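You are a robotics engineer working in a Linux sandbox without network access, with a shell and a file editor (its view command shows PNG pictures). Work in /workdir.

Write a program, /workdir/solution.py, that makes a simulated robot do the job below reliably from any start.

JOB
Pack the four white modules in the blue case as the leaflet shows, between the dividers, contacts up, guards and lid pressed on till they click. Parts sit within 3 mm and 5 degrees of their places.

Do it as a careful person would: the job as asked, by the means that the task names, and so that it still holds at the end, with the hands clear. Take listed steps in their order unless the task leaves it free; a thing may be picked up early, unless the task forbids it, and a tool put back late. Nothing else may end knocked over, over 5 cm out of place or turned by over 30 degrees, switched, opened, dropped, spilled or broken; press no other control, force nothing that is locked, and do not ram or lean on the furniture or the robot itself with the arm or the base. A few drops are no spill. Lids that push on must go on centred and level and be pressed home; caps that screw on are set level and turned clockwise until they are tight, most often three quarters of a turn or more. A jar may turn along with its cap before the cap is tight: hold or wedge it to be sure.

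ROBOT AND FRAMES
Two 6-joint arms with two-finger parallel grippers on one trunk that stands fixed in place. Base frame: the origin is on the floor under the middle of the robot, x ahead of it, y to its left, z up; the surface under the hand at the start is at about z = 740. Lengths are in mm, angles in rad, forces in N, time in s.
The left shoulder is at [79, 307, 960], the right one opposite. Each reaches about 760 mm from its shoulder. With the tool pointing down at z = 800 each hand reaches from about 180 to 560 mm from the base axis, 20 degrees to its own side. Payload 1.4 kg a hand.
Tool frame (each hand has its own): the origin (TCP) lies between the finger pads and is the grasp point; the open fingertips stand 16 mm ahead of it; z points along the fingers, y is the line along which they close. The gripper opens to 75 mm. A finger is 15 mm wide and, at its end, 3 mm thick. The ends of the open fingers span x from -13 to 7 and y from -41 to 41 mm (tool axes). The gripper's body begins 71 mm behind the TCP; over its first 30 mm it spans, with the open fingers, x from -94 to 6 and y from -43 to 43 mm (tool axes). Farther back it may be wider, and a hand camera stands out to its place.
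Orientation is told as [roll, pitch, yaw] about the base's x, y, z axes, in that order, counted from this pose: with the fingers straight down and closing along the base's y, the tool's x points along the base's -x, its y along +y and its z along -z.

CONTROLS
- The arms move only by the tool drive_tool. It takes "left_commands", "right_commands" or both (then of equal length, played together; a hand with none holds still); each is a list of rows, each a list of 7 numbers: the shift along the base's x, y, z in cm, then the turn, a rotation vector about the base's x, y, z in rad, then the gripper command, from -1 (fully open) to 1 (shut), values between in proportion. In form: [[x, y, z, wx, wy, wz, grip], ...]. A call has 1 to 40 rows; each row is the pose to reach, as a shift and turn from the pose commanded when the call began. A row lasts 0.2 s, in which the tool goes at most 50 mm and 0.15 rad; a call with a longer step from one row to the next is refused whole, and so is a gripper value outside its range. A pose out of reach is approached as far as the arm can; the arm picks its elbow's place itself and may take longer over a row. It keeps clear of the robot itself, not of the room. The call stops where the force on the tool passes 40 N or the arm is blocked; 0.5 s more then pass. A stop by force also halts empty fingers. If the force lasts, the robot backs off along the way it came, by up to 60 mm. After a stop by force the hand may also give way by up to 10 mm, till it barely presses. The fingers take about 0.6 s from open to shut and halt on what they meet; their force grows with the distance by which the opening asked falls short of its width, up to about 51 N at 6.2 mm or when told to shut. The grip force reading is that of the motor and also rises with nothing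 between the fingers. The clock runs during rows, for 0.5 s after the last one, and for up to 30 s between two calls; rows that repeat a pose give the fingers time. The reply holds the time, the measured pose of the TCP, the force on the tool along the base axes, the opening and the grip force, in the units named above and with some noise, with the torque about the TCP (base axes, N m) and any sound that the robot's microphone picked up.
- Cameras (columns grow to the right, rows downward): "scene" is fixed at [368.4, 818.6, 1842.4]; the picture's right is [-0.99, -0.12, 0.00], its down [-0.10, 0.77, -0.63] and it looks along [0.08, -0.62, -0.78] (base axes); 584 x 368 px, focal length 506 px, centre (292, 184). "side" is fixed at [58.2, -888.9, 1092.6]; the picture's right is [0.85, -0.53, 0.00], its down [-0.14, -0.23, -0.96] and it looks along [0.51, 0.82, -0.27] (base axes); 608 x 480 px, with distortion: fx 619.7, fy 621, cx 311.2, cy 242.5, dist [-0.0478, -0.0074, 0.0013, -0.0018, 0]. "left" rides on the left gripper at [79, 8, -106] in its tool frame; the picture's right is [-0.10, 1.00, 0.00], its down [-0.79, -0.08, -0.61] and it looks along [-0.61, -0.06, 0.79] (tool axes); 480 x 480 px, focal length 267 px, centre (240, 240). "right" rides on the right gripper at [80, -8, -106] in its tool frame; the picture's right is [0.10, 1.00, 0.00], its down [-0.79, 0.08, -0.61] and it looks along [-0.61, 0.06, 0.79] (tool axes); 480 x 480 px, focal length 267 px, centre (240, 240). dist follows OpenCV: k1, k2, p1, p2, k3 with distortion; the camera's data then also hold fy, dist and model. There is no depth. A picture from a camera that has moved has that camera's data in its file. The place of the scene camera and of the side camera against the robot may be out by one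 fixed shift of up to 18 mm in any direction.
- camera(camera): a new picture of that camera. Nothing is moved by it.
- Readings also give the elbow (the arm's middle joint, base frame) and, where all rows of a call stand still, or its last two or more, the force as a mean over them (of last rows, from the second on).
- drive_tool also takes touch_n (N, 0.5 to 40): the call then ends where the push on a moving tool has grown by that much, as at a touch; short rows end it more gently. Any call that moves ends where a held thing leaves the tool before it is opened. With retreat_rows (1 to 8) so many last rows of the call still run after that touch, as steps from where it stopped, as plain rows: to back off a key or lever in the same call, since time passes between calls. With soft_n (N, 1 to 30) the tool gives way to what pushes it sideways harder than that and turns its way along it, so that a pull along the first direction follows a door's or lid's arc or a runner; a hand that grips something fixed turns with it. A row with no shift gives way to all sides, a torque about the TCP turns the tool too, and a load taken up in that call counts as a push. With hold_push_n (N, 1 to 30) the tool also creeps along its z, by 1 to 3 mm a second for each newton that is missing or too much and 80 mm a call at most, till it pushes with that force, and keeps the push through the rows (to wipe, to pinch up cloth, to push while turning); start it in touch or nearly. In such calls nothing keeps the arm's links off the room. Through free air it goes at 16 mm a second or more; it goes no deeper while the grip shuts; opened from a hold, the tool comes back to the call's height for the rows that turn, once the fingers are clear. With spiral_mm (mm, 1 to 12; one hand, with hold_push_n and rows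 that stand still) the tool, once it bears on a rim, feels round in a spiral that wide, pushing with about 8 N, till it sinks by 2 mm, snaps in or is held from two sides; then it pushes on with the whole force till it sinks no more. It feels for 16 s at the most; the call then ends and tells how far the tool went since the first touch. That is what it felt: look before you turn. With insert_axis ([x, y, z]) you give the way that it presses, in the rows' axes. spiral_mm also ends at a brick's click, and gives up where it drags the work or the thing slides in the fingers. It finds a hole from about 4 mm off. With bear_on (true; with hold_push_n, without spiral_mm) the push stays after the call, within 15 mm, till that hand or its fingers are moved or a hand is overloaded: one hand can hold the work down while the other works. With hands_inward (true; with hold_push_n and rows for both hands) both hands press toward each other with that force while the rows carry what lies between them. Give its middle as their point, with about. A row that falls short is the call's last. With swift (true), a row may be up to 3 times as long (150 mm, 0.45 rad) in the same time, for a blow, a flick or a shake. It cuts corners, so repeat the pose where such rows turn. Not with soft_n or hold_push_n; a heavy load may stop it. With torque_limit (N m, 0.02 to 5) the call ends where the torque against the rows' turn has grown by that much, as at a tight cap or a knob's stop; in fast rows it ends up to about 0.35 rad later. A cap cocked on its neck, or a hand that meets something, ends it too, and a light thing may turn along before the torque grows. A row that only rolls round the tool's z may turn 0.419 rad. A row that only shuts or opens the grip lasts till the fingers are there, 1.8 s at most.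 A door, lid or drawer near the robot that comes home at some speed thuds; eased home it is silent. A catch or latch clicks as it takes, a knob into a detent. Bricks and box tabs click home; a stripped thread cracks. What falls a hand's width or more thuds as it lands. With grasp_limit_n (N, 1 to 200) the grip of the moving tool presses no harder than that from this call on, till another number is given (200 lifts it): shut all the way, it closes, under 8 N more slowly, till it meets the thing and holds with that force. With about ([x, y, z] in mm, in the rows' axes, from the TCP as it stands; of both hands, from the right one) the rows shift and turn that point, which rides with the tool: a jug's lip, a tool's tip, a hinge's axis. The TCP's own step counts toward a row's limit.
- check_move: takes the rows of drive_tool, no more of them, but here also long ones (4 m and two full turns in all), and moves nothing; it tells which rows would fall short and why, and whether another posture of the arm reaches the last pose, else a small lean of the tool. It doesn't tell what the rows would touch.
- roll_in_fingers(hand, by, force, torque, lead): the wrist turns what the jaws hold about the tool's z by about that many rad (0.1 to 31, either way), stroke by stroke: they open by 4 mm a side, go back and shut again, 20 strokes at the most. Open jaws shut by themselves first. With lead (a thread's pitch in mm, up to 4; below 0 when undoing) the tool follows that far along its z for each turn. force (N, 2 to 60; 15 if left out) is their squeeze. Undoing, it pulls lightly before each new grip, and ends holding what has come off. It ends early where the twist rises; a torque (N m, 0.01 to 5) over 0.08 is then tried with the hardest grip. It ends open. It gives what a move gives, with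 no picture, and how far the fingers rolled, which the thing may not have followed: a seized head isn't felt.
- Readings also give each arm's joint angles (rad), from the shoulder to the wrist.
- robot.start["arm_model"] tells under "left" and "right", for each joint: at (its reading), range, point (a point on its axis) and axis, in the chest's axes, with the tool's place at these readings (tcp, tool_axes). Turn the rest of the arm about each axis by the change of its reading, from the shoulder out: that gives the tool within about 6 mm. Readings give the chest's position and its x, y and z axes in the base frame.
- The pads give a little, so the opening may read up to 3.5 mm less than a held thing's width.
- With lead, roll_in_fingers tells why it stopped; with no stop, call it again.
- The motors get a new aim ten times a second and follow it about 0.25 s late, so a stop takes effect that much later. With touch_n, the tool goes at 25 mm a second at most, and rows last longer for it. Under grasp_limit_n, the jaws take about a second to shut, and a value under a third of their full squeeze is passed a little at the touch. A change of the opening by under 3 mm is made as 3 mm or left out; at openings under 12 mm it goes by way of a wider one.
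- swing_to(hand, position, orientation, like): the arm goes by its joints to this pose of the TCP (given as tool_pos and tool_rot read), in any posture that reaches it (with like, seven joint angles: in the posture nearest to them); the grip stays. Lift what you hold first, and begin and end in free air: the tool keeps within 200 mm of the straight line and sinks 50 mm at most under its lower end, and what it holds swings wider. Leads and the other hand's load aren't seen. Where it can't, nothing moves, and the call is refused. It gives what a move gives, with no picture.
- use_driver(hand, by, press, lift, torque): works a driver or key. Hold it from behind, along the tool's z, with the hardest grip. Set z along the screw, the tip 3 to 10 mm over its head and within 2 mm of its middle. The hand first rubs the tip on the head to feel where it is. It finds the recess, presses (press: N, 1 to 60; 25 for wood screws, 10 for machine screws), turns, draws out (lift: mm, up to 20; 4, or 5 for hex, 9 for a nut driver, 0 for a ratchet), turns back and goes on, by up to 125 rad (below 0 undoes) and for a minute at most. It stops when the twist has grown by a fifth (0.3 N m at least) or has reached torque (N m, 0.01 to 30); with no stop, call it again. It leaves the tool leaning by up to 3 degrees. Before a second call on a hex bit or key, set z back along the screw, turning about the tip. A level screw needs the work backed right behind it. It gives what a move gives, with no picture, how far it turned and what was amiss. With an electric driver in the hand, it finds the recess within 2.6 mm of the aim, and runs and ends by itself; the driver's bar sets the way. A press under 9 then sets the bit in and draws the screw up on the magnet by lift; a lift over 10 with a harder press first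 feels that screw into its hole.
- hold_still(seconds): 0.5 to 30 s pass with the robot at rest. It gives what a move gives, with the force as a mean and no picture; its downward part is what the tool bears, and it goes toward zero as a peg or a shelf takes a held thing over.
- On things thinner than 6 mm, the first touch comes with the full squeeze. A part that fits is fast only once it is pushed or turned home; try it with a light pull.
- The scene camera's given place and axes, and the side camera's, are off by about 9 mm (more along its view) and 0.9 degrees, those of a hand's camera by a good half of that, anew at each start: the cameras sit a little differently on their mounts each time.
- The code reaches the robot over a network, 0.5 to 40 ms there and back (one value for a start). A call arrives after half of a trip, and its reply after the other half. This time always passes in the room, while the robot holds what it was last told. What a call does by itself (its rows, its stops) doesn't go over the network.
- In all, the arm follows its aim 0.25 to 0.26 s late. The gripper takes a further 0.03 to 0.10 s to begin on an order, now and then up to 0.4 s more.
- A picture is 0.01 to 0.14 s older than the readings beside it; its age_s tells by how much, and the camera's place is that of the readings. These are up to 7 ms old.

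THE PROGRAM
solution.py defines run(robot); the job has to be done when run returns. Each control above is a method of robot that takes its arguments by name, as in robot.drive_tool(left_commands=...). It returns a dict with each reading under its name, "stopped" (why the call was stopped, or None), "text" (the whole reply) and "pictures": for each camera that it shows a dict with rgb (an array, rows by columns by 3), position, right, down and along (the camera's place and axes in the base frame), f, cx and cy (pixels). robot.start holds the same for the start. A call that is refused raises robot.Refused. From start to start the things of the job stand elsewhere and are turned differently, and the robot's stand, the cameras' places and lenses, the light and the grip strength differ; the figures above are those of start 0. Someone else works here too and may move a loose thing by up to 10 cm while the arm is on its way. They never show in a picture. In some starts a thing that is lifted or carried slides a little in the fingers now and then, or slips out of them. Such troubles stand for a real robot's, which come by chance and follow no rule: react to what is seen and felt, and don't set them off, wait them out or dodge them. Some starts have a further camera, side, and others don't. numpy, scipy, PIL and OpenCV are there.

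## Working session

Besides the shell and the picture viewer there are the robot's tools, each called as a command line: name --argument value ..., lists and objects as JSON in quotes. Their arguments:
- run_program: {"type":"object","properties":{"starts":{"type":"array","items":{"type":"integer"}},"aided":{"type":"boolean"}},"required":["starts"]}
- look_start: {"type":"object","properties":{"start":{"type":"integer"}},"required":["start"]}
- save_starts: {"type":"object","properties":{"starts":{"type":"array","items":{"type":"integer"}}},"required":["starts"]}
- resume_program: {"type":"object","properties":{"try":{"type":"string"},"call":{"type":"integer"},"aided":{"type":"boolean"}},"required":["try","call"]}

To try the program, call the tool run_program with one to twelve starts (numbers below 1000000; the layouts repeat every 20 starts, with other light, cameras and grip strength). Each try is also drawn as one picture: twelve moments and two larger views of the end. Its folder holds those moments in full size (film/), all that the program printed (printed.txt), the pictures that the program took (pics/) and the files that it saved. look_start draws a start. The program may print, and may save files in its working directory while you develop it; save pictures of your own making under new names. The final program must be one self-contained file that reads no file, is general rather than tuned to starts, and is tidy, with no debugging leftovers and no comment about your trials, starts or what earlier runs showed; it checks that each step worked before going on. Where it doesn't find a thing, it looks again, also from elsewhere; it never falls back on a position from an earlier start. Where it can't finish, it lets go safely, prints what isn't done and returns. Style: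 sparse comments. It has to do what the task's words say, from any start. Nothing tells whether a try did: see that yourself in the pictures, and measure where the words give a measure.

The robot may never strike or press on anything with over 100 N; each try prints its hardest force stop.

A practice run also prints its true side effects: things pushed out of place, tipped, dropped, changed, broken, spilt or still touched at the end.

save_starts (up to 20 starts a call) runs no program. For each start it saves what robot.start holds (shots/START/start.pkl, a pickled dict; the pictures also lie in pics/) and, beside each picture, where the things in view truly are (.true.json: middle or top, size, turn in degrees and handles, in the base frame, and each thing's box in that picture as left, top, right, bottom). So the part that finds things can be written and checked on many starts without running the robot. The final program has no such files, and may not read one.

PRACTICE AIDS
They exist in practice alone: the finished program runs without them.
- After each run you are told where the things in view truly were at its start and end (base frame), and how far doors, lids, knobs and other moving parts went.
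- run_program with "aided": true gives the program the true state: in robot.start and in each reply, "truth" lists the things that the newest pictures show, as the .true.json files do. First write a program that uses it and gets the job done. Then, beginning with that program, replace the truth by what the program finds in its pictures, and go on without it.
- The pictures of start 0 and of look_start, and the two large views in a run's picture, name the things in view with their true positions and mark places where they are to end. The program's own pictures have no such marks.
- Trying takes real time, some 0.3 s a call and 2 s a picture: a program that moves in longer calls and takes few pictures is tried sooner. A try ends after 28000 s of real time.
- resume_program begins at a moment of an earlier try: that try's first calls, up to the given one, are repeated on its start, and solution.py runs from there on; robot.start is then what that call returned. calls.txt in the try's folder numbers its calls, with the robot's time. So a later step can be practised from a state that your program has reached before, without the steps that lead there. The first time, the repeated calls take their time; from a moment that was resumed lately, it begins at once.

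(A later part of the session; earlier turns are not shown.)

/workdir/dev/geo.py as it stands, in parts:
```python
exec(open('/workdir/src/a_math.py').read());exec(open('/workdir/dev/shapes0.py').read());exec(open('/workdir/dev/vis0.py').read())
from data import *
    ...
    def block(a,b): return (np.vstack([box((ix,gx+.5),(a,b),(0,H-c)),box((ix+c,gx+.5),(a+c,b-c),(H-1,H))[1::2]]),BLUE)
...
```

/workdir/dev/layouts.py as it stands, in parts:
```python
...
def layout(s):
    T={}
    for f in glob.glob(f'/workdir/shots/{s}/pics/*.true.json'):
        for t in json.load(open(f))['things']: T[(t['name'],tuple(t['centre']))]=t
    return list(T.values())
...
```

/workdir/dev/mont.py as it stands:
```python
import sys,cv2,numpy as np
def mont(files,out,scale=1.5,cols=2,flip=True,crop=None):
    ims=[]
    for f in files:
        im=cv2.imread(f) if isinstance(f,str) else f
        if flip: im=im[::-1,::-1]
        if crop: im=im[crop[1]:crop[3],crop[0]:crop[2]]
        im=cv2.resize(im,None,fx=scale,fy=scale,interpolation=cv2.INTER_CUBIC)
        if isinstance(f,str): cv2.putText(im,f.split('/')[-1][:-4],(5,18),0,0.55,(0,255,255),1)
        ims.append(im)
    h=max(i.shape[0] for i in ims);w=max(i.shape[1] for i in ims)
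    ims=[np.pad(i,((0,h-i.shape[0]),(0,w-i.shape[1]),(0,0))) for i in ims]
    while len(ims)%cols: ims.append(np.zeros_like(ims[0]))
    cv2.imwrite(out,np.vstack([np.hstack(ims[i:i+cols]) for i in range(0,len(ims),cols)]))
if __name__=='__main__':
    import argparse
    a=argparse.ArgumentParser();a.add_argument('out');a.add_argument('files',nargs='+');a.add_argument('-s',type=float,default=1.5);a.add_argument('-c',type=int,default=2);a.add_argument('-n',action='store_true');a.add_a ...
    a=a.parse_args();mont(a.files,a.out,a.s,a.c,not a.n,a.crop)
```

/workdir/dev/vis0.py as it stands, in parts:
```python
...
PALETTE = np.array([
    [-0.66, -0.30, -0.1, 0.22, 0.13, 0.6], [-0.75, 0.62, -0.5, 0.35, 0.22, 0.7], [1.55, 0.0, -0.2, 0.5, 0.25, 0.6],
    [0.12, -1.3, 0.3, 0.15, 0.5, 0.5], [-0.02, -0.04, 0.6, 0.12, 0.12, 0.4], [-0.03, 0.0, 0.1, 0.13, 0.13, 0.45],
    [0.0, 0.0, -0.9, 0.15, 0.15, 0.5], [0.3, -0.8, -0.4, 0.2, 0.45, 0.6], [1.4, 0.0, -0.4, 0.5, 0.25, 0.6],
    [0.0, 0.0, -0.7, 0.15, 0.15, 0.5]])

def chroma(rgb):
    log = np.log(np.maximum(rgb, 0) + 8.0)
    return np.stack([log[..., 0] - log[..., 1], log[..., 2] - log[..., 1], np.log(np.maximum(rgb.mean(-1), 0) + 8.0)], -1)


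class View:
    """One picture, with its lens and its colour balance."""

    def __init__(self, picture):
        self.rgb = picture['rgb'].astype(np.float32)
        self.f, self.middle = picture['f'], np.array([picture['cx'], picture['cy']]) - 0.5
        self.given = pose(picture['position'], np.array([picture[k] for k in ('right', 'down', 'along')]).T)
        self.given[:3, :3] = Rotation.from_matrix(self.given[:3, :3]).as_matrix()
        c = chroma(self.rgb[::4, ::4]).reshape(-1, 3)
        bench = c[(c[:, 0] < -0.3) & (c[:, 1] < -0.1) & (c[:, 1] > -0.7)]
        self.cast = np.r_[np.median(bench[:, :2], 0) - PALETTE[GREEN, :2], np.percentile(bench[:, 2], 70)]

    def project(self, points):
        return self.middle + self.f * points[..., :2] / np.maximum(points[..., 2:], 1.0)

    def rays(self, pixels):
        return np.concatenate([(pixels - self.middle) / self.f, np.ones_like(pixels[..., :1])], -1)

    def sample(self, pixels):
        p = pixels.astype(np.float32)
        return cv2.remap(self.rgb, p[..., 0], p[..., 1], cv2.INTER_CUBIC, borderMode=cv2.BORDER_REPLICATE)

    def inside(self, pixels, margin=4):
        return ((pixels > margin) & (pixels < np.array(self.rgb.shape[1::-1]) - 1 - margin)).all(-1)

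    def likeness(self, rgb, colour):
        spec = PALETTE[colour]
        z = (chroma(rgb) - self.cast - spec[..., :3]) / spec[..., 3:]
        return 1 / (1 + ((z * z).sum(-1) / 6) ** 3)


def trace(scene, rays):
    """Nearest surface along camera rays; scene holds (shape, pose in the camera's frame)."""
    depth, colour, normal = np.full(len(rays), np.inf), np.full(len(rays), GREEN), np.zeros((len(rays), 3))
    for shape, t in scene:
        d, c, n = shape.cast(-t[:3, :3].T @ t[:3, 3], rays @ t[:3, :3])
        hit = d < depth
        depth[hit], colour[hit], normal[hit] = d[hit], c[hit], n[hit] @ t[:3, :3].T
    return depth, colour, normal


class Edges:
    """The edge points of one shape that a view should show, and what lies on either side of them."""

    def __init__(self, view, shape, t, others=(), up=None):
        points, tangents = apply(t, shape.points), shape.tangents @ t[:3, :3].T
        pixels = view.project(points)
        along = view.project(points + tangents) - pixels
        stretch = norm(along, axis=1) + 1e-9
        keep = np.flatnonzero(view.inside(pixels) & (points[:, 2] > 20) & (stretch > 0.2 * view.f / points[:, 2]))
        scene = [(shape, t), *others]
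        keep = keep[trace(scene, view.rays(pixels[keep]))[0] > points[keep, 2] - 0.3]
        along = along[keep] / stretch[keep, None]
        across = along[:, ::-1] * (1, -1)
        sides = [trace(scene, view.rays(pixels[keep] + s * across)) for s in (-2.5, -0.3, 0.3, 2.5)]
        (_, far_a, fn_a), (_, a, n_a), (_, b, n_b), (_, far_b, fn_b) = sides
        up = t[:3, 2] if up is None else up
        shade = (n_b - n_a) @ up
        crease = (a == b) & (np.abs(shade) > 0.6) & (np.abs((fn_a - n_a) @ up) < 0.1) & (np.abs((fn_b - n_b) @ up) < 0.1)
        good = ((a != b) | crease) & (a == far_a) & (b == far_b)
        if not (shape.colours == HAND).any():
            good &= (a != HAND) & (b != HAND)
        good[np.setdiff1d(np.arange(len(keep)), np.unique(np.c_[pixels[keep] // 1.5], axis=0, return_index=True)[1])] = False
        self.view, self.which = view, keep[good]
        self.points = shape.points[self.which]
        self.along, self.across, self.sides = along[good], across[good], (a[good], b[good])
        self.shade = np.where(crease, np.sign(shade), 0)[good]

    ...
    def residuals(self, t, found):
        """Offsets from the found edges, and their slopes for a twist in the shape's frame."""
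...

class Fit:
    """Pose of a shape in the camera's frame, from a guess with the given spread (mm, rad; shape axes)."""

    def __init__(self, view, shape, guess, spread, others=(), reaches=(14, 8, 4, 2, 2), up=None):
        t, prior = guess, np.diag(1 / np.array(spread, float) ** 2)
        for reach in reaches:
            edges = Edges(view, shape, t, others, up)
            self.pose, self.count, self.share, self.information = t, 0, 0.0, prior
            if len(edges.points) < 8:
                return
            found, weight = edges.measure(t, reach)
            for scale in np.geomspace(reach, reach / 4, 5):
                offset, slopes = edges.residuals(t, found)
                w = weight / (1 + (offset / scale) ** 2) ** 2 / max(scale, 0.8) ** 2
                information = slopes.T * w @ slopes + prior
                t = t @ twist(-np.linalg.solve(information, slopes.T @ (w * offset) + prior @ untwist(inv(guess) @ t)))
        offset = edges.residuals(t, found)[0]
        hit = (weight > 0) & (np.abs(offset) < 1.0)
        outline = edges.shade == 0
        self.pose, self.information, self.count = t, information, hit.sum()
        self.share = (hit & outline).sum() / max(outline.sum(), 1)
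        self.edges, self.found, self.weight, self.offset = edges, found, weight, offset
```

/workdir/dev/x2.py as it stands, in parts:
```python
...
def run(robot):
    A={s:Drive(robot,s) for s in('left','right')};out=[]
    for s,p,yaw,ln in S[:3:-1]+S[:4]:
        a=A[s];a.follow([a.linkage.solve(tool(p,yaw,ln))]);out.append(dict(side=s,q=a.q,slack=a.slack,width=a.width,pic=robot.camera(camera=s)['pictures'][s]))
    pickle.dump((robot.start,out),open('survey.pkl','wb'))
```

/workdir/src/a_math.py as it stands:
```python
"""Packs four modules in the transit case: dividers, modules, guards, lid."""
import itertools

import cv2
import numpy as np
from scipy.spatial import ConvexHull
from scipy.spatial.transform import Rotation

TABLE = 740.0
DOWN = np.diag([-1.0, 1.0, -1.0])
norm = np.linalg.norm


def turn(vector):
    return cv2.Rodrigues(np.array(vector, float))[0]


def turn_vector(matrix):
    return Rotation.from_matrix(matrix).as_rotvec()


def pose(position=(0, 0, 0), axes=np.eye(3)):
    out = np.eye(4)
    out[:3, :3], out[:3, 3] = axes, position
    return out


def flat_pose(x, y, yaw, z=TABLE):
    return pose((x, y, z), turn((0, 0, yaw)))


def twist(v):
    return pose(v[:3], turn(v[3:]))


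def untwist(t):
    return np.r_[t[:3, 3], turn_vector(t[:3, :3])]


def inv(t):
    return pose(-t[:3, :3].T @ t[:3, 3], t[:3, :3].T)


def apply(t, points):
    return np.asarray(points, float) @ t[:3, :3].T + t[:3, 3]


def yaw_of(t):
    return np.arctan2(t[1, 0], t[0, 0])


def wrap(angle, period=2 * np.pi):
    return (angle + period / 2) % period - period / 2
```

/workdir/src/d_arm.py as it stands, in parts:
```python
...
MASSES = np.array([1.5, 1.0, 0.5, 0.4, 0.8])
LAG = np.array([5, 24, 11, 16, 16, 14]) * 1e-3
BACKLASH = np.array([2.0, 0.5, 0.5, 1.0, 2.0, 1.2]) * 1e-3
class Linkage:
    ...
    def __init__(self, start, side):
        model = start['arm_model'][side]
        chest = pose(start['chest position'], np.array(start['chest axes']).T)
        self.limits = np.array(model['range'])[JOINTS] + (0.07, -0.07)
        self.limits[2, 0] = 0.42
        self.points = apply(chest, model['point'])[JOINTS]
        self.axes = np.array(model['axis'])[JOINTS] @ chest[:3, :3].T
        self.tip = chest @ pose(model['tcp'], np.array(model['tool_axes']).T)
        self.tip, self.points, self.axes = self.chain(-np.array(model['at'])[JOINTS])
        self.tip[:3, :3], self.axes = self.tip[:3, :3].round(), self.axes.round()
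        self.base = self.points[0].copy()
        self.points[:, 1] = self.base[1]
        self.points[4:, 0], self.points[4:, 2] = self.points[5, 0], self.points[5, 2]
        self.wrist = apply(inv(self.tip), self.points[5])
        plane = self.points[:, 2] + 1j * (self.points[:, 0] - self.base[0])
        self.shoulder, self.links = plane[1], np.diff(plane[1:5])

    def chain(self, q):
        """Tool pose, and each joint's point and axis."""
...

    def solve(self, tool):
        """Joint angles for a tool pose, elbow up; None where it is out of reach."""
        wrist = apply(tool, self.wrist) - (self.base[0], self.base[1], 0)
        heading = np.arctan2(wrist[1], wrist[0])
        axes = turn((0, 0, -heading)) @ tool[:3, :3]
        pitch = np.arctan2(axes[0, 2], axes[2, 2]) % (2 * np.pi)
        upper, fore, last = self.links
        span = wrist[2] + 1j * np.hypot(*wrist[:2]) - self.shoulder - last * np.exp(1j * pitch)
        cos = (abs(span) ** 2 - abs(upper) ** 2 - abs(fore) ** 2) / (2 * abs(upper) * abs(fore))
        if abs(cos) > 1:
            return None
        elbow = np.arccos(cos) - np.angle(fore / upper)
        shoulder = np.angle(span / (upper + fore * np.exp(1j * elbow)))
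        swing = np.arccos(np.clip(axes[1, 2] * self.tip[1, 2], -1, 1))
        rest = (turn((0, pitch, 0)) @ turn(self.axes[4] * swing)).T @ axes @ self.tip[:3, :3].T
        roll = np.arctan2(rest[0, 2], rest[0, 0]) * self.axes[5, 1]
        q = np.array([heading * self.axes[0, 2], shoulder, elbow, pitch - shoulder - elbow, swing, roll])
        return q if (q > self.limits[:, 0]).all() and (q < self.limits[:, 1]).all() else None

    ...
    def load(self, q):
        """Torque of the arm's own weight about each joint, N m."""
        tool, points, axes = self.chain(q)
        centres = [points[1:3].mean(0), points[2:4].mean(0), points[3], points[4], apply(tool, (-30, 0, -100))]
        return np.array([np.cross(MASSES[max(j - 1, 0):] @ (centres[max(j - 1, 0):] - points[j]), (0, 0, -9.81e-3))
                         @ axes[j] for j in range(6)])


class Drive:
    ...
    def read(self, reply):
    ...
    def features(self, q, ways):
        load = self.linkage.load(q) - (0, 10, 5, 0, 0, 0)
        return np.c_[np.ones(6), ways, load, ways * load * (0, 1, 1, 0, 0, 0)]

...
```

View /workdir/view/a.png

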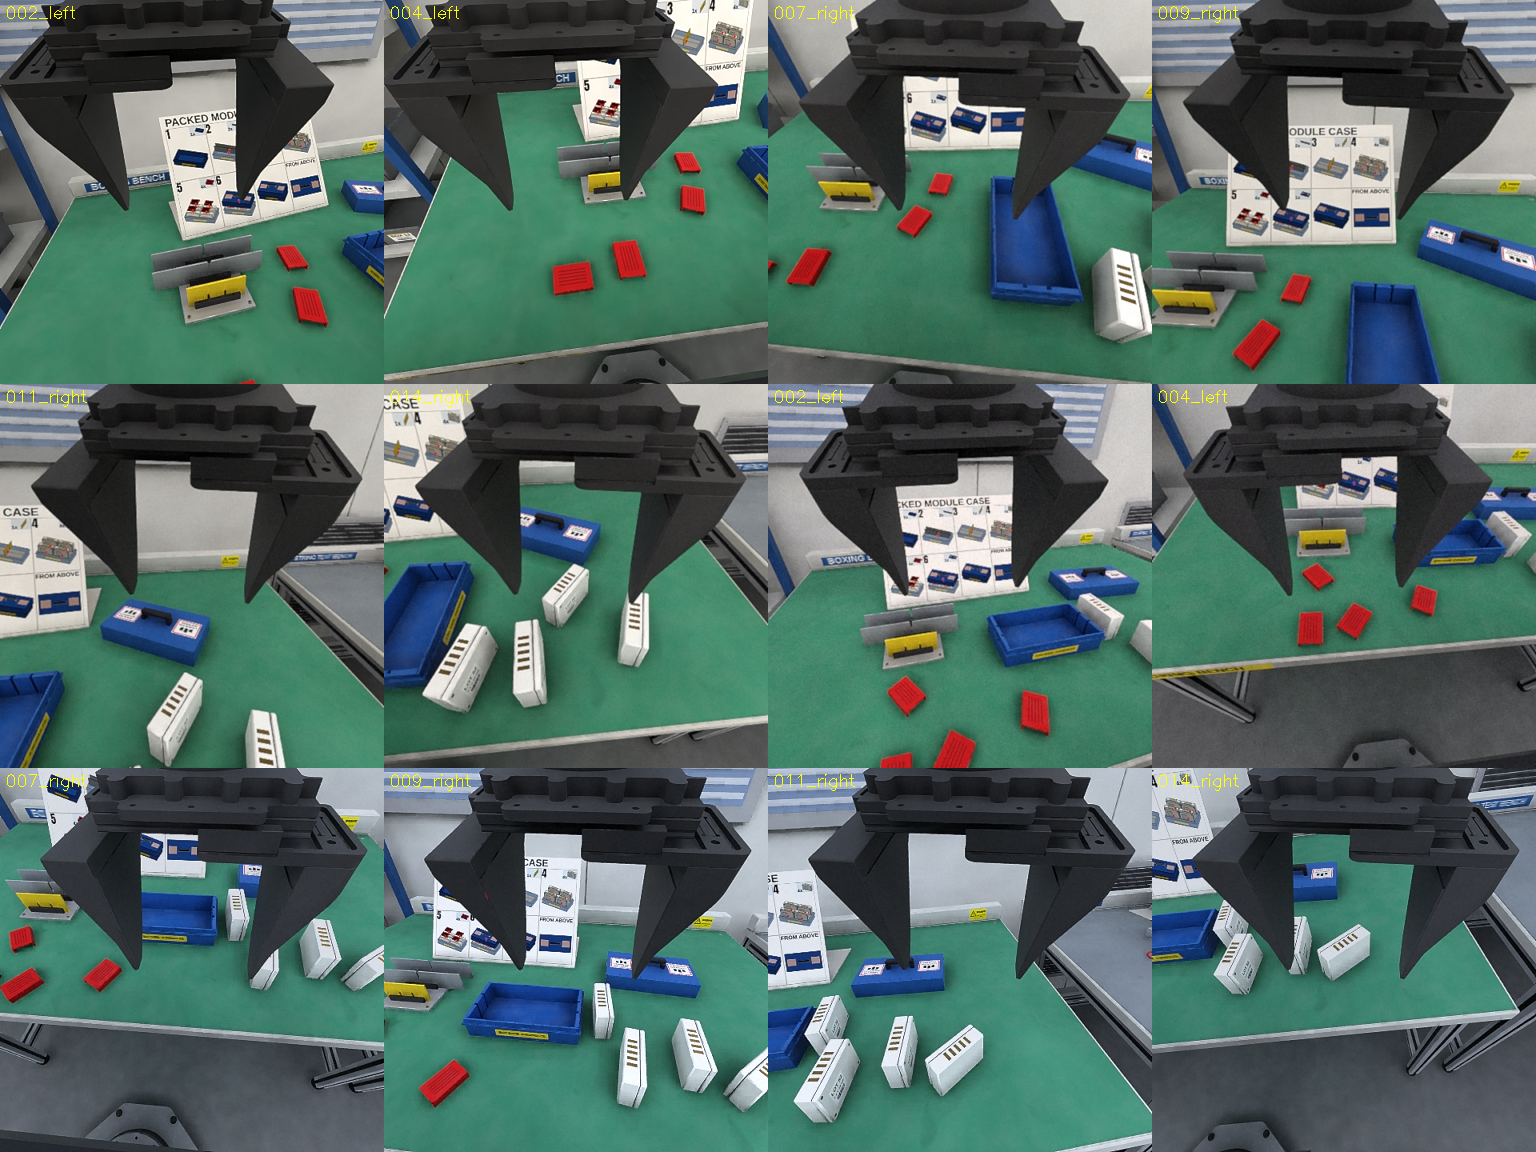

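```bash
cd /workdir; python3 - <<'E'
s=open('src/a_math.py').read()
s=s.replace("import itertools\n","import functools\nimport itertools\n")
s=s.replace('''def apply(t, points)''','''def adjoint(t):
    axes = t[:3, :3]
    return np.block([[axes, np.cross(t[:3, 3], axes.T).T], [np.zeros((3, 3)), axes]])


def apply(t, points)''')
open('src/a_math.py','w').write(s)
E
cat > src/b_shapes.py <<'E'
GREEN, BLUE, RED, YELLOW, WHITE, GREY, BLACK, BROWN, HAND = range(9)


def box(x, y, z):
    """Corners of a box; a single number stands for a span about zero."""
    spans = [(-s, s) if np.isscalar(s) else s for s in (x, y, z)]
    return np.array(list(itertools.product(*spans)), float)


def both(solids, axis):
    flip = np.where(np.arange(3) == axis, -1, 1)
    return solids + [(corners * flip, colour) for corners, colour in solids]


class Shape:
    """Convex solids of one colour each, with points spread along their edges."""

    def __init__(self, name, solids, spacing=2.5):
        faces, points, tangents = [], [], []
        for corners, _ in solids:
            planes = ConvexHull(corners).equations
            planes = planes[np.unique(planes.round(4) + 0.0, axis=0, return_index=True)[1]]
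            faces.append(planes)
            on = np.abs(corners @ planes[:, :3].T + planes[:, 3]) < 1e-3
            for i, j in itertools.combinations(range(len(corners)), 2):
                edge = corners[j] - corners[i]
                length = norm(edge)
                if (on[i] & on[j]).sum() > 1 and length > 2.9:
                    count = max(1, int((length - 1.5) / spacing))
                    places = 0.5 + (np.arange(count) - (count - 1) / 2) * spacing / length
                    points.extend(corners[i] + places[:, None] * edge)
                    tangents.extend([edge / length] * count)
        most = max(map(len, faces))
        self.name, self.solids = name, solids
        self.planes = np.array([np.vstack([f] + [f[:1]] * (most - len(f))) for f in faces], np.float32)
        self.colours = np.array([colour for _, colour in solids])
        self.corners = np.vstack([corners for corners, _ in solids])
        depth = np.einsum('spk,nk->nsp', self.planes[..., :3], points) + self.planes[..., 3]
        exposed = (depth.max(2) > -0.1).all(1)
        self.points, self.tangents = np.array(points)[exposed], np.array(tangents)[exposed]
        low, high = self.corners.min(0), self.corners.max(0)
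        self.centre, self.half, self.height = (low + high) / 2, (high - low) / 2, high[2]
        self.box = box(*zip(low, high))
        self.radius = norm(self.corners - self.centre, axis=1).max()

    def cast(self, origin, rays):
        """Depth, colour and surface normal where rays from one origin first meet the shape."""
        depth, colour, normal = np.full(len(rays), np.inf), np.zeros(len(rays), int), np.zeros((len(rays), 3))
        near = np.flatnonzero(norm(np.cross(rays, self.centre - origin), axis=1) < self.radius * norm(rays, axis=1))
        slope = np.einsum('spk,nk->pns', self.planes[..., :3], rays[near].astype(np.float32)) + 1e-9
        t = -(self.planes[..., :3] @ origin + self.planes[..., 3]).T[:, None].astype(np.float32) / slope
        entries = np.where(slope < 0, t, -np.inf)
        enter, leave = entries.max(0), np.where(slope > 0, t, np.inf).min(0)
        enter[(enter >= leave) | (enter < 0)] = np.inf
        solid, rows = enter.argmin(1), np.arange(len(near))
        depth[near], colour[near] = enter[rows, solid], self.colours[solid]
        normal[near] = self.planes[solid, entries[:, rows, solid].argmax(0), :3]
        return depth, colour, normal

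    def distance(self, points):
        """How far points lie outside the shape's box; below zero inside."""
        beyond = np.abs(points - self.centre) - self.half
        return norm(np.maximum(beyond, 0), axis=-1) + np.minimum(beyond.max(-1), 0)


# Each shape stands on z = 0 with its long side along x.
CASE = Shape('case', [(box(106, 53.4, (0, 3)), BLUE)] + both([
    (box(106, (50.4, 53.4), (0, 46.8)), BLUE), (box(110, (52, 57.5), (34.6, 36)), BLUE),
    (box(50, (52, 53.5), (8.6, 25.4)), YELLOW)], 1) + both([
        (box((103, 106), 53.4, (0, 46.8)), BLUE), (box((105, 110), 57.5, (34.6, 36)), BLUE),
        *((box((97.5, 104), y, (0, 46.8)), BLUE) for y in (12.4, (16.4, 51), (-51, -16.4)))], 0))
LONG = Shape('long divider', [(box(2.3, 1.55, (0, 22)), GREY)] + both([(box((2.1, 102), 1.55, (0, 44.6)), GREY)], 0))
CROSS = Shape('cross divider', [(box(49.6, 1.55, (22.2, 44.6)), YELLOW), (box(12.5, 1.55, (0, 22.4)), YELLOW)]
              + both([(box((16.55, 49.6), 1.55, (0, 22.4)), YELLOW)], 0))
MODULE = Shape('module', [(np.vstack([box(47, 14.85, (0, 63.9)), box(45.65, 16.2, (1.35, 62.55))]), WHITE)] + [
    (box((x - 2.35, x + 2.35), 7.4, (63, 64.1)), BROWN) for x in np.arange(-2, 3) * 10.1])
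GUARD = Shape('guard', [(box(28, 19.2, (11.2, 12.9)), RED)] + both([(box(28, (16.2, 19.2), (0, 11.5)), RED)], 1))
LID = Shape('lid', [(box(109.5, 57, (0, 40.4)), BLUE),
                    (np.vstack([box(34.4, 7.7, (57.6, 64.1)), box(34.4, 4.8, (54.7, 67))]), BLACK)] + both([
                        (box((26, 35.4), 7.4, (39, 56)), BLACK), (box((44.9, 99.5), 23.7, (39, 40.5)), WHITE)], 0))
RACK = Shape('rack', [(box(60, 70, (0, 5.2)), GREY)] + [
    (box(39.3, (y + low, y + low + 5.85), (4, 19.8)), BLACK) for y in (-45, 0, 45) for low in (-7.9, 2.05)])
RACK_SLOTS = [(CROSS, pose((0, -45, 8))), (LONG, pose((0, 0, 8))), (LONG, pose((0, 45, 8)))]
FULL_RACK = Shape('rack', RACK.solids + [
    (apply(t, corners), colour) for shape, t in RACK_SLOTS for corners, colour in shape.solids])
FINGERTIP = 16.0


@functools.cache
def hand_shape(opening):
    """The gripper in its tool frame; each finger section is (z, far edge, inner face, outer face)."""
    sections = [(FINGERTIP, -6, 0, 2), (-11, -28, 0, 8), (-45, -56, 2, 22), (-71, -94, 4, 30)]
    rings = [box((far, 6.5), (opening / 2 + inner, opening / 2 + outer), (z, z))[::2]
             for z, far, inner, outer in sections]
    finger = [(np.vstack(rings[k:k + 2]), HAND) for k in range(3)]
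    body = [(box((-94, 6), max(54, opening / 2 + 30), (-105, -71)), HAND), (box((-88, -12), 32, (-200, -105)), HAND),
            (box((82, 112), 24, (-140, -110)), HAND)]
    return Shape('hand', both(finger, 1) + body, spacing=5)
E
python3 - <<'E'
s=open('/workdir/dev/vis0.py').read()
s=s.replace('''[0.3, -0.8, -0.4, 0.2, 0.45, 0.6], [1.4, 0.0, -0.4, 0.5, 0.25, 0.6],
    [0.0, 0.0, -0.7, 0.15, 0.15, 0.5]])''','''[0.22, -0.65, -0.2, 0.17, 0.35, 0.6], [0.0, 0.0, -0.7, 0.15, 0.15, 0.5]])''')
a=s.index('class View');b=s.index('    def project')
s=s[:a]+'''class View:
    """One picture, with its lens and its colour balance, taken from the given pose."""

    def __init__(self, picture, camera):
        self.rgb, self.camera = picture['rgb'].astype(np.float32), camera
        self.f, self.middle = picture['f'], np.array([picture['cx'], picture['cy']]) - 0.5
        c = chroma(self.rgb[::4, ::4]).reshape(-1, 3)
        bench = c[(c[:, 0] < -0.3) & (c[:, 1] < -0.1) & (c[:, 1] > -0.7)]
        self.cast = np.array([0, 0, 4.6])
        if len(bench) > 50:
            self.cast = np.r_[np.median(bench[:, :2], 0) - PALETTE[GREEN, :2], np.percentile(bench[:, 2], 70)]

'''+s[b:]
s=s.replace('''    def sample(self, pixels)''','''    def ground(self, pixels, z=TABLE):
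        rays = self.rays(pixels) @ self.camera[:3, :3].T
        return self.camera[:3, 3] + rays * (z - self.camera[2, 3]) / np.minimum(rays[..., 2:], -0.05)

    def sample(self, pixels)''')
s=s.replace('''        return 1 / (1 + ((z * z).sum(-1) / 6) ** 3)
''','''        return 1 / (1 + ((z * z).sum(-1) / 6) ** 3)

    def cover(self, scene):
        """Pixels that the shapes of a scene take up."""
        mask = np.zeros(self.rgb.shape[:2], np.uint8)
        for shape, t in scene:
            for corners, _ in shape.solids:
                points = apply(t, corners)
                if points[:, 2].min() > 5:
                    cv2.fillConvexPoly(mask, cv2.convexHull(self.project(points).round().astype(np.int32)), 1)
        return cv2.dilate(mask, np.ones((5, 5), np.uint8)) > 0
''')
s=s.replace("t, others=(), up=None):\n        points","t, others):\n        points")
s=s.replace("        up = t[:3, 2] if up is None else up\n","        up = view.camera[2, :3]\n")
s=s.replace('''        if not (shape.colours == HAND).any():
            good &= (a != HAND) & (b != HAND)
        good[np.setdiff1d(np.arange(len(keep)), np.unique(np.c_[pixels[keep] // 1.5], axis=0, return_index=True)[1])] = False
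        self.view, self.which = view, keep[good]
        self.points = shape.points[self.which]
''','''        good &= ~np.isin(a, (HAND, BROWN)) & ~np.isin(b, (HAND, BROWN))
        good &= np.isin(np.arange(len(keep)), np.unique(pixels[keep] // 1.5, axis=0, return_index=True)[1])
        self.view, self.points = view, shape.points[keep[good]]
''')
a=s.index('class Fit')
s=s[:a]+'''class Fit:
    """Pose of a shape in the camera's frame, from a guess and its covariance (mm, rad; the shape's axes)."""

    def __init__(self, view, shape, guess, doubt, others):
        t, prior = guess, np.linalg.inv(doubt)
        self.pose, self.count, self.share, self.expected = t, 0, 0.0, 0
        spread = np.sqrt(np.diag(doubt)[:3].max() + np.diag(doubt)[3:].max() * shape.radius ** 2 / 2)
        reach = np.clip(2 * spread * view.f / max(apply(t, shape.centre)[2], 80), 4, 28)
        for reach in [*np.geomspace(reach, 2, int(np.log2(reach)) + 1).round(), 2]:
            edges = Edges(view, shape, t, others)
            self.expected = max(self.expected, len(edges.points))
            if len(edges.points) < 8:
                return
            found, weight = edges.measure(t, reach)
            for scale in np.geomspace(reach, reach / 4, 5):
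                offset, slopes = edges.residuals(t, found)
                w = weight / (1 + (offset / scale) ** 2) ** 2 / max(scale, 0.8) ** 2
                information = slopes.T * w @ slopes
                pull = slopes.T @ (w * offset) + prior @ untwist(inv(guess) @ t)
                t = t @ twist(-np.linalg.solve(information + prior, pull))
        offset = edges.residuals(t, found)[0]
        hit = (weight > 0) & (np.abs(offset) < 1.0)
        outline = edges.shade == 0
        self.pose, self.information, self.prior, self.count = t, information, prior, hit.sum()
        self.share = (hit & outline).sum() / max(outline.sum(), 1)
        self.edges, self.weight, self.offset = edges, weight, offset


class Finder:
    """Finds a shape by its colours among the pixels that nothing known accounts for."""

    def __init__(self, view, shape, rests, known):
        self.view, self.shape, self.rests = view, shape, rests
        self.main = YELLOW if shape is FULL_RACK else shape.colours[0]
        self.maps = {c: (view.likeness(view.rgb, c) - 0.5) * ~view.cover(known) for c in {*shape.colours, GREEN}}
        spots = view.ground(np.moveaxis(np.indices(view.rgb.shape[:2])[::-1], 0, -1).astype(float), TABLE + 25)
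        self.open = (self.maps[self.main] > 0.1) & (np.abs(spots[..., :2] - (480, -170)) < (340, 680)).all(-1)

    def match(self, t, window):
        """Slides the shape, as it would look at this pose, over a window (left, top, right, bottom)."""
        view, local = self.view, inv(self.view.camera) @ t
        outline = view.project(apply(local, self.shape.box))
        step = int(np.clip(np.ptp(outline, axis=0).max() // 55, 1, 12))
        low, high = (np.floor(f(outline, axis=0) / step).astype(int) + pad for f, pad in ((np.min, -4), (np.max, 5)))
        if (high - low).max() > 150:
            return -1.0, t
        grid = np.stack(np.meshgrid(*map(np.arange, low, high)), -1) * float(step)
        colour = trace([(self.shape, local)], view.rays(grid.reshape(-1, 2)))[1].reshape(grid.shape[:2])
        body = colour != GREEN
        band = (cv2.dilate(body.astype(np.uint8), np.ones((7, 7), np.uint8)) > 0) & ~body
        middle = view.project(apply(local, self.shape.centre))
        first, last = (np.round((np.array(w) - middle) / step).astype(int) for w in (window[:2], window[2:]))
        area = np.stack(np.meshgrid(*map(np.arange, low + first, high + last)), -1).astype(np.float32) * step
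        parts = [(c, colour == c, np.sqrt((colour == c).sum() / body.sum())) for c in np.unique(colour[body])]
        parts = [(c, part, weight / sum(p[2] for p in parts)) for c, part, weight in parts]
        score = sum(weight * cv2.matchTemplate(cv2.remap(self.maps[c].astype(np.float32), area, None, cv2.INTER_NEAREST),
                                               (part / part.sum()).astype(np.float32), cv2.TM_CCORR)
                    for c, part, weight in parts + [(self.main, band, -0.5), (GREEN, band, 0.3)])
        _, best, _, place = cv2.minMaxLoc(score)
        centre = apply(t, self.shape.centre)
        return best, pose(view.ground(middle + (first + place) * step, centre[2]) - centre) @ t

    def around(self, t, pixels):
        middle = self.view.project(apply(inv(self.view.camera) @ t, self.shape.centre))
        return *(middle - pixels), *(middle + pixels)

    def guesses(self):
        """Yields likely poses, the largest patches of colour first."""
        view, period = self.view, 2 * np.pi if self.shape is FULL_RACK else np.pi
        for _ in range(8):
            patches = cv2.morphologyEx(self.open.astype(np.uint8), cv2.MORPH_OPEN, np.ones((3, 3), np.uint8))
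            count, labels, stats, middles = cv2.connectedComponentsWithStats(patches)
            if count < 2 or stats[1:, 4].max() < 80:
                return
            k = 1 + stats[1:, 4].argmax()
            window = *(stats[k, :2] - 12), *(stats[k, :2] + stats[k, 2:4] + 12)
            matches = []
            for rest in self.rests:
                x, y, _ = view.ground(middles[k], TABLE + apply(rest, self.shape.centre)[2])
                matches += [self.match(flat_pose(x, y, yaw) @ rest, window) for yaw in np.arange(0, period, np.pi / 14)]
            matches = sorted(matches, key=lambda m: -m[0])[:3]
            for turns in ((-0.15, 0, 0.15), (-0.06, 0, 0.06)):
                trials = [pose(t[:3, 3], turn((0, 0, yaw)) @ t[:3, :3]) for _, t in matches for yaw in turns]
                matches = [max((self.match(t, self.around(t, 12)) for t in trials), key=lambda m: m[0])]
            score, t = matches[0]
            taken = view.cover([(self.shape, inv(view.camera) @ t)])
            self.open &= ~taken if score > 0.3 and (taken & (labels == k)).sum() > 50 else labels != k
            if score > 0.3:
                self.score = score
                yield t
                for colour_map in self.maps.values():
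                    colour_map[taken] = 0
'''
open('/workdir/src/c_vision.py','w').write(s)
E
cat > src/e_world.py <<'E'
STATES = 150
LYING = np.array([40, 40, 0.3, 0.002, 0.002, 0.5])
SHIFTED = np.array([3, 3, 0.1, 0.001, 0.001, 0.03])


class Filter:
    """Kalman filter over the errors of the arms, of their cameras and of all that they see."""

    def __init__(self):
        self.doubt, self.members, self.used = np.zeros((STATES, STATES)), [], 0

    def enrol(self, member, count):
        self.members.append(member)
        self.used += count
        return np.arange(self.used - count, self.used)

    def loosen(self, slots, spread, keep=1.0):
        self.doubt[slots] *= keep
        self.doubt[:, slots] *= keep
        self.doubt[slots, slots] += np.square(spread)

    def relate(self, camera, thing):
        """Pose of a thing in the camera's frame, its slopes and its covariance."""
        (eye, eye_slopes), (t, slopes) = camera.locate(), thing.locate()
        slopes = adjoint(inv(t)) @ (slopes - eye_slopes)
        floor = np.diag(np.repeat([0.12, 0.0015], 3) ** 2)
        return inv(eye) @ t, slopes, slopes @ self.doubt @ slopes.T + floor

    def update(self, camera, thing, fit, guess):
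        expected, slopes, doubt = self.relate(camera, thing)
        evidence = fit.information @ untwist(inv(expected) @ fit.pose) + fit.prior @ untwist(inv(guess) @ fit.pose)
        gain = self.doubt @ slopes.T @ np.linalg.inv(np.eye(6) + fit.information @ doubt)
        self.doubt -= gain @ fit.information @ slopes @ self.doubt
        self.doubt = (self.doubt + self.doubt.T) / 2
        change = gain @ evidence
        for member in self.members:
            member.correct(change[member.slots])


class Thing:
    """Something with a pose on the bench, on another thing or in a hand."""

    def __init__(self, filter_, shape):
        self.filter, self.shape, self.slots = filter_, shape, filter_.enrol(self, 6)
        self.parent, self.local, self.known = None, np.eye(4), False

    def put(self, parent, local, spread):
        self.parent, self.local, self.known = parent, local, True
        self.filter.loosen(self.slots, spread, keep=0)

    def loosen(self, spread):
        self.filter.loosen(self.slots, spread)

    def correct(self, change):
        self.local = self.local @ twist(change)

    def locate(self):
        t, slopes = self.parent.locate() if self.parent else (np.eye(4), np.zeros((6, STATES)))
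        t = t @ self.local
        slopes[:, self.slots] = adjoint(t)
        return t, slopes

    @property
    def pose(self):
        return self.parent.pose @ self.local if self.parent else self.local


class Arm(Drive):
    """A drive whose true pose is learnt from its camera: joint offsets, sag and a share that comes and goes."""

    def __init__(self, robot, side, filter_):
        super().__init__(robot, side)
        self.filter, self.slots, self.errors = filter_, filter_.enrol(self, 18), np.zeros((3, 6))
        filter_.loosen(self.slots, np.r_[np.full(6, 0.04), 0, np.full(4, 0.003), 0, np.full(6, 0.002)])
        self.seen_at = self.q
        picture = robot.start['pictures'][side]
        axes = Rotation.from_matrix(np.array([picture[k] for k in ('right', 'down', 'along')]).T).as_matrix()
        self.camera = Thing(filter_, None)
        self.camera.put(self, inv(self.pose) @ pose(picture['position'], axes), np.repeat([3.0, 0.007], 3))

    def correct(self, change):
        self.errors += change.reshape(3, 6)

    def bias(self, q):
        return self.errors[0] + self.errors[1] * (self.linkage.load(q) - USUAL_LOAD) + self.errors[2] + self.slack

    def tool(self, q):
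        return self.linkage.chain(q + self.bias(q))[0]

    @property
    def pose(self):
        return self.tool(self.q)

    def locate(self):
        t, points, axes = self.linkage.chain(self.q + self.bias(self.q))
        slopes, joints = np.zeros((6, STATES)), np.vstack([np.cross(points, axes).T, axes.T])
        slopes[:, self.slots] = np.hstack([joints, joints * (self.linkage.load(self.q) - USUAL_LOAD), joints])
        return t, slopes

    def age(self):
        """The passing share of the errors fades as the arm moves."""
        keep = np.exp(-np.abs(self.q - self.seen_at).sum() / 0.8)
        self.errors[2] *= keep
        self.filter.loosen(self.slots[12:], np.full(6, 0.002 * np.sqrt(1 - keep ** 2)), keep)
        self.seen_at = self.q

    def solve(self, tool):
        q = self.linkage.solve(tool, margin=-0.1)
        if q is None:
            return None
        q = q - self.bias(q)
        return q if self.linkage.allows(q) else None


class World:
    """The things of the job and what the hand cameras tell about them."""

    def __init__(self, robot):
        self.robot, self.filter = robot, Filter()
        self.arms = self.left, self.right = [Arm(robot, side, self.filter) for side in ('left', 'right')]
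        shapes = [CASE, LID, RACK, CROSS, LONG, LONG] + [MODULE] * 4 + [GUARD] * 4
        self.things = [Thing(self.filter, shape) for shape in shapes]
        self.case, self.lid, self.rack = self.things[:3]
        self.front = 400.0

    def known(self, but=()):
        return [thing for thing in self.things if thing.known and thing not in but]

    def snap(self, arm):
        for each in self.arms:
            each.age()
        view = View(self.robot.camera(camera=arm.side)['pictures'][arm.side], arm.camera.pose)
        view.arm = arm
        return view

    def scene(self, view, but=(), near=None):
        """Shapes in the camera's frame; with near, only those that may overlap that thing in the picture."""
        view.camera = view.arm.camera.pose
        items = [(hand_shape(round(arm.width)), arm.pose) for arm in self.arms]
        items += [(thing.shape, thing.pose) for thing in self.known(but)]
        items = [(shape, inv(view.camera) @ t) for shape, t in items]
        if near is None:
            return items

        def cone(shape, t):
            centre = apply(t, shape.centre)
            return centre / norm(centre), np.arcsin(min(shape.radius / norm(centre), 1))

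        way, width = cone(near.shape, inv(view.camera) @ near.pose)
        return [item for item in items if np.arccos(np.clip(cone(*item)[0] @ way, -1, 1)) < width + cone(*item)[1]]

    def measure(self, view, thing, stray=SHIFTED, least=0.5):
        """Fits a thing in the picture: True if it is there, False if not, None if it cannot be seen."""
        camera = view.arm.camera
        guess, _, doubt = self.filter.relate(camera, thing)
        fit = Fit(view, thing.shape, guess, 2 * doubt + np.diag(stray ** 2), self.scene(view, [thing], thing))
        self.fit = fit
        if fit.expected < 20:
            return None
        if fit.share < least or fit.count < 15:
            return False
        change = untwist(inv(guess) @ fit.pose)
        if change @ np.linalg.solve(doubt + np.linalg.inv(fit.information + fit.prior), change) > 25:
            thing.loosen(2 * stray)
        self.filter.update(camera, thing, fit, guess)
        return True

    def discover(self, view):
        """Looks for the things whose place is not known."""
        for shape in (CASE, LID, RACK, GUARD, MODULE):
            missing = [thing for thing in self.things if thing.shape is shape and not thing.known]
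            if not missing:
                continue
            finder = Finder(view, FULL_RACK if shape is RACK else shape, [np.eye(4)], self.scene(view))
            for t in finder.guesses():
                self.score = finder.score
                if self.adopt(view, missing[0], t):
                    missing.pop(0)
                if not missing:
                    break

    def adopt(self, view, thing, t):
        camera, shape = view.arm.camera, FULL_RACK if thing is self.rack else thing.shape
        guess = inv(view.camera) @ t
        others = self.scene(view)
        thing.put(None, t, np.array([4, 4, 0.3, 0.002, 0.002, 0.06]))
        doubt = self.filter.relate(camera, thing)[2]
        fit = self.fit = Fit(view, shape, guess, np.linalg.inv(np.linalg.inv(doubt) + np.diag([0.01, 0.01, 0, 0, 0, 0])), others)
        thing.known = fit.share > 0.6 and fit.count > 25
        if thing.known:
            thing.loosen(LYING * (1, 1, 0, 0, 0, 1))
            self.filter.update(camera, thing, fit, guess)
            if thing is self.rack:
                for divider, (_, local) in zip(self.things[3:6], RACK_SLOTS):
                    divider.put(thing, local, np.array([2, 0.3, 0.3, 0.02, 0.003, 0.005]))
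        return thing.known
E
python3 - <<'E'
s=open('/workdir/src/d_arm.py').read()
s=s.replace("LAG = np.array(","USUAL_LOAD = np.array([0, 10, 5, 0, 0, 0])\nLAG = np.array(",1)
s=s.replace("self.linkage.load(q) - (0, 10, 5, 0, 0, 0)","self.linkage.load(q) - USUAL_LOAD")
s=s.replace("def solve(self, tool):","def allows(self, q, margin=0.0):\n        return (q > self.limits[:, 0] + margin).all() and (q < self.limits[:, 1] - margin).all()\n\n    def solve(self, tool, margin=0.0):")
s=s.replace("        return q if (q > self.limits[:, 0]).all() and (q < self.limits[:, 1]).all() else None","        return q if self.allows(q, margin) else None")
s=s.replace('''        centres = [points[1:3].mean(0), points[2:4].mean(0), points[3], points[4], apply(tool, (-30, 0, -100))]
        return np.array([np.cross(MASSES[max(j - 1, 0):] @ (centres[max(j - 1, 0):] - points[j]), (0, 0, -9.81e-3))
                         @ axes[j] for j in range(6)])''','''        centres = np.vstack([(points[1:3] + points[2:4]) / 2, points[3:5], apply(tool, (-30, 0, -100))])
        borne = np.triu(np.ones((6, 5)), -1) * MASSES
        levers = borne @ centres - borne.sum(1)[:, None] * points
        return 9.81e-3 * (levers[:, 0] * axes[:, 1] - levers[:, 1] * axes[:, 0])''')
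open('/workdir/src/d_arm.py','w').write(s)
E
cat > dev/lib.py <<'E'
import glob,pickle,sys,time,os
sys.path.insert(0,'/workdir/dev')
for f in sorted(glob.glob('/workdir/src/*.py')): exec(compile(open(f).read(),f,'exec'))
np.set_printoptions(precision=1,suppress=True,linewidth=170)
from mont import mont
from layouts import layout
def draw(view,fits,scale=2):
    im=cv2.resize(view.rgb.astype(np.uint8)[:,:,::-1],None,fx=scale,fy=scale,interpolation=cv2.INTER_CUBIC)
    im=np.clip(255*(im/255.)**.75,0,255).astype(np.uint8)
    for f in fits:
        if not hasattr(f,'edges'): continue
        px=view.project(apply(f.pose,f.edges.points))
        for p,w,o in zip(px,f.weight,f.offset):
            col=(0,255,0) if w>0 and abs(o)<.5 else (0,255,255) if w>0 and abs(o)<1 else (255,0,255) if w>0 else (0,0,255)
            cv2.circle(im,tuple(np.round(((p+.5)*scale-.5)*8).astype(int)),6,col,-1,cv2.LINE_AA,3)
    return im[::-1,::-1].copy()
E
cat > dev/t4.py <<'E'
exec(open('/workdir/dev/lib.py').read())
NAMES={'case':'transit case','lid':'case lid','module':'white module','guard':'contact guard','long divider':'long divider','cross divider':'cross divider'}
for s in map(int,sys.argv[1:]):
    st,S=pickle.load(open(f'/workdir/runs/013_start{s}/survey.pkl','rb'))
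    class R:
        start=st
        def camera(camera): return {'pictures':{camera:R.pic}}
    W=World(R);ims=[];t0=time.time();old=W.adopt;log=[]
    def adopt(view,thing,t):
        ok=old(view,thing,t);fits.append(W.fit);log.append(f"{thing.shape.name[:2]}{'+' if ok else '-'}{W.score:.2f}/{W.fit.share:.2f}");return ok
    W.adopt=adopt
    for d in S:
        A=W.left if d['side']=='left' else W.right;A.q,A.slack,A.width=d['q'],d['slack'],d['width'];R.pic=d['pic']
        v=W.snap(A);fits=[]
        for t in sorted(W.known(),key=lambda t:-t.shape.radius):
            r=W.measure(v,t)
            if r is not None: fits.append(W.fit);log.append(f"{t.shape.name[:2]}{'=' if r else '!'}{W.fit.share:.2f}")
        W.discover(v);log.append('|')
        im=draw(v,fits,1.5);m=v.cover(W.scene(v)[:2]).astype(np.uint8)[::-1,::-1]
        cv2.drawContours(im,cv2.findContours(cv2.resize(m,None,fx=1.5,fy=1.5),cv2.RETR_LIST,cv2.CHAIN_APPROX_NONE)[0],-1,(0,128,255));ims.append(im)
    print(s,' '.join(log),'%.1fs'%(time.time()-t0))
    E=[]
    for t in W.things:
        if t is W.rack: continue
        if not t.known: E.append('none');continue
        p=t.pose;u=min((u for u in layout(s) if u['name']==NAMES[t.shape.name]),key=lambda u:norm(p[:2,3]-u['centre'][:2]))
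        E.append('%.0f,%.0f,%.0f'%(*(p[:2,3]-u['centre'][:2]),np.degrees(wrap(yaw_of(p)-np.radians(u['yaw']),np.pi))))
    print('   ',' '.join(E))
    mont(ims,'/workdir/view/a.png',.75,3,False)
E
python3 dev/t4.py 16
```

```text
16 ca+0.70/0.93 li+0.66/0.89 ra+0.67/0.81 gu+0.50/1.00 gu+0.71/0.97 gu+0.74/0.95 mo-0.33/0.17 mo+0.45/0.96 mo-0.33/0.45 | li=0.85 ca=0.85 lo=0.97 lo=0.98 ra=0.98 mo=0.95 cr=0.93 gu=1.00 gu=0.96 gu=0.96 gu+0.71/0.98 mo-0.34/0.18 mo-0.33/0.38 | li=0.60 ca=0.94 lo=0.85 ra=0.91 mo=0.96 cr=0.87 gu=1.00 gu=1.00 gu=0.94 mo+0.48/0.99 mo+0.48/0.95 mo+0.34/0.70 | li=0.90 ca=0.96 lo=0.97 lo=0.88 ra=0.97 mo=0.99 mo=0.99 mo=0.94 mo=0.50 cr=0.84 gu=1.00 | li=0.93 ca=0.89 mo=0.89 mo=0.97 mo=1.00 mo!0.43 | li=0.96 ca=0.99 mo=0.81 mo=0.95 mo=0.99 | 12.0s
    1,1,-1 -2,-3,-1 10,5,-0 10,6,-0 10,6,-1 -0,0,-1 -2,0,-1 -4,-0,-0 200,117,85 4,4,-1 3,3,-1 5,2,-1 5,4,-2
```

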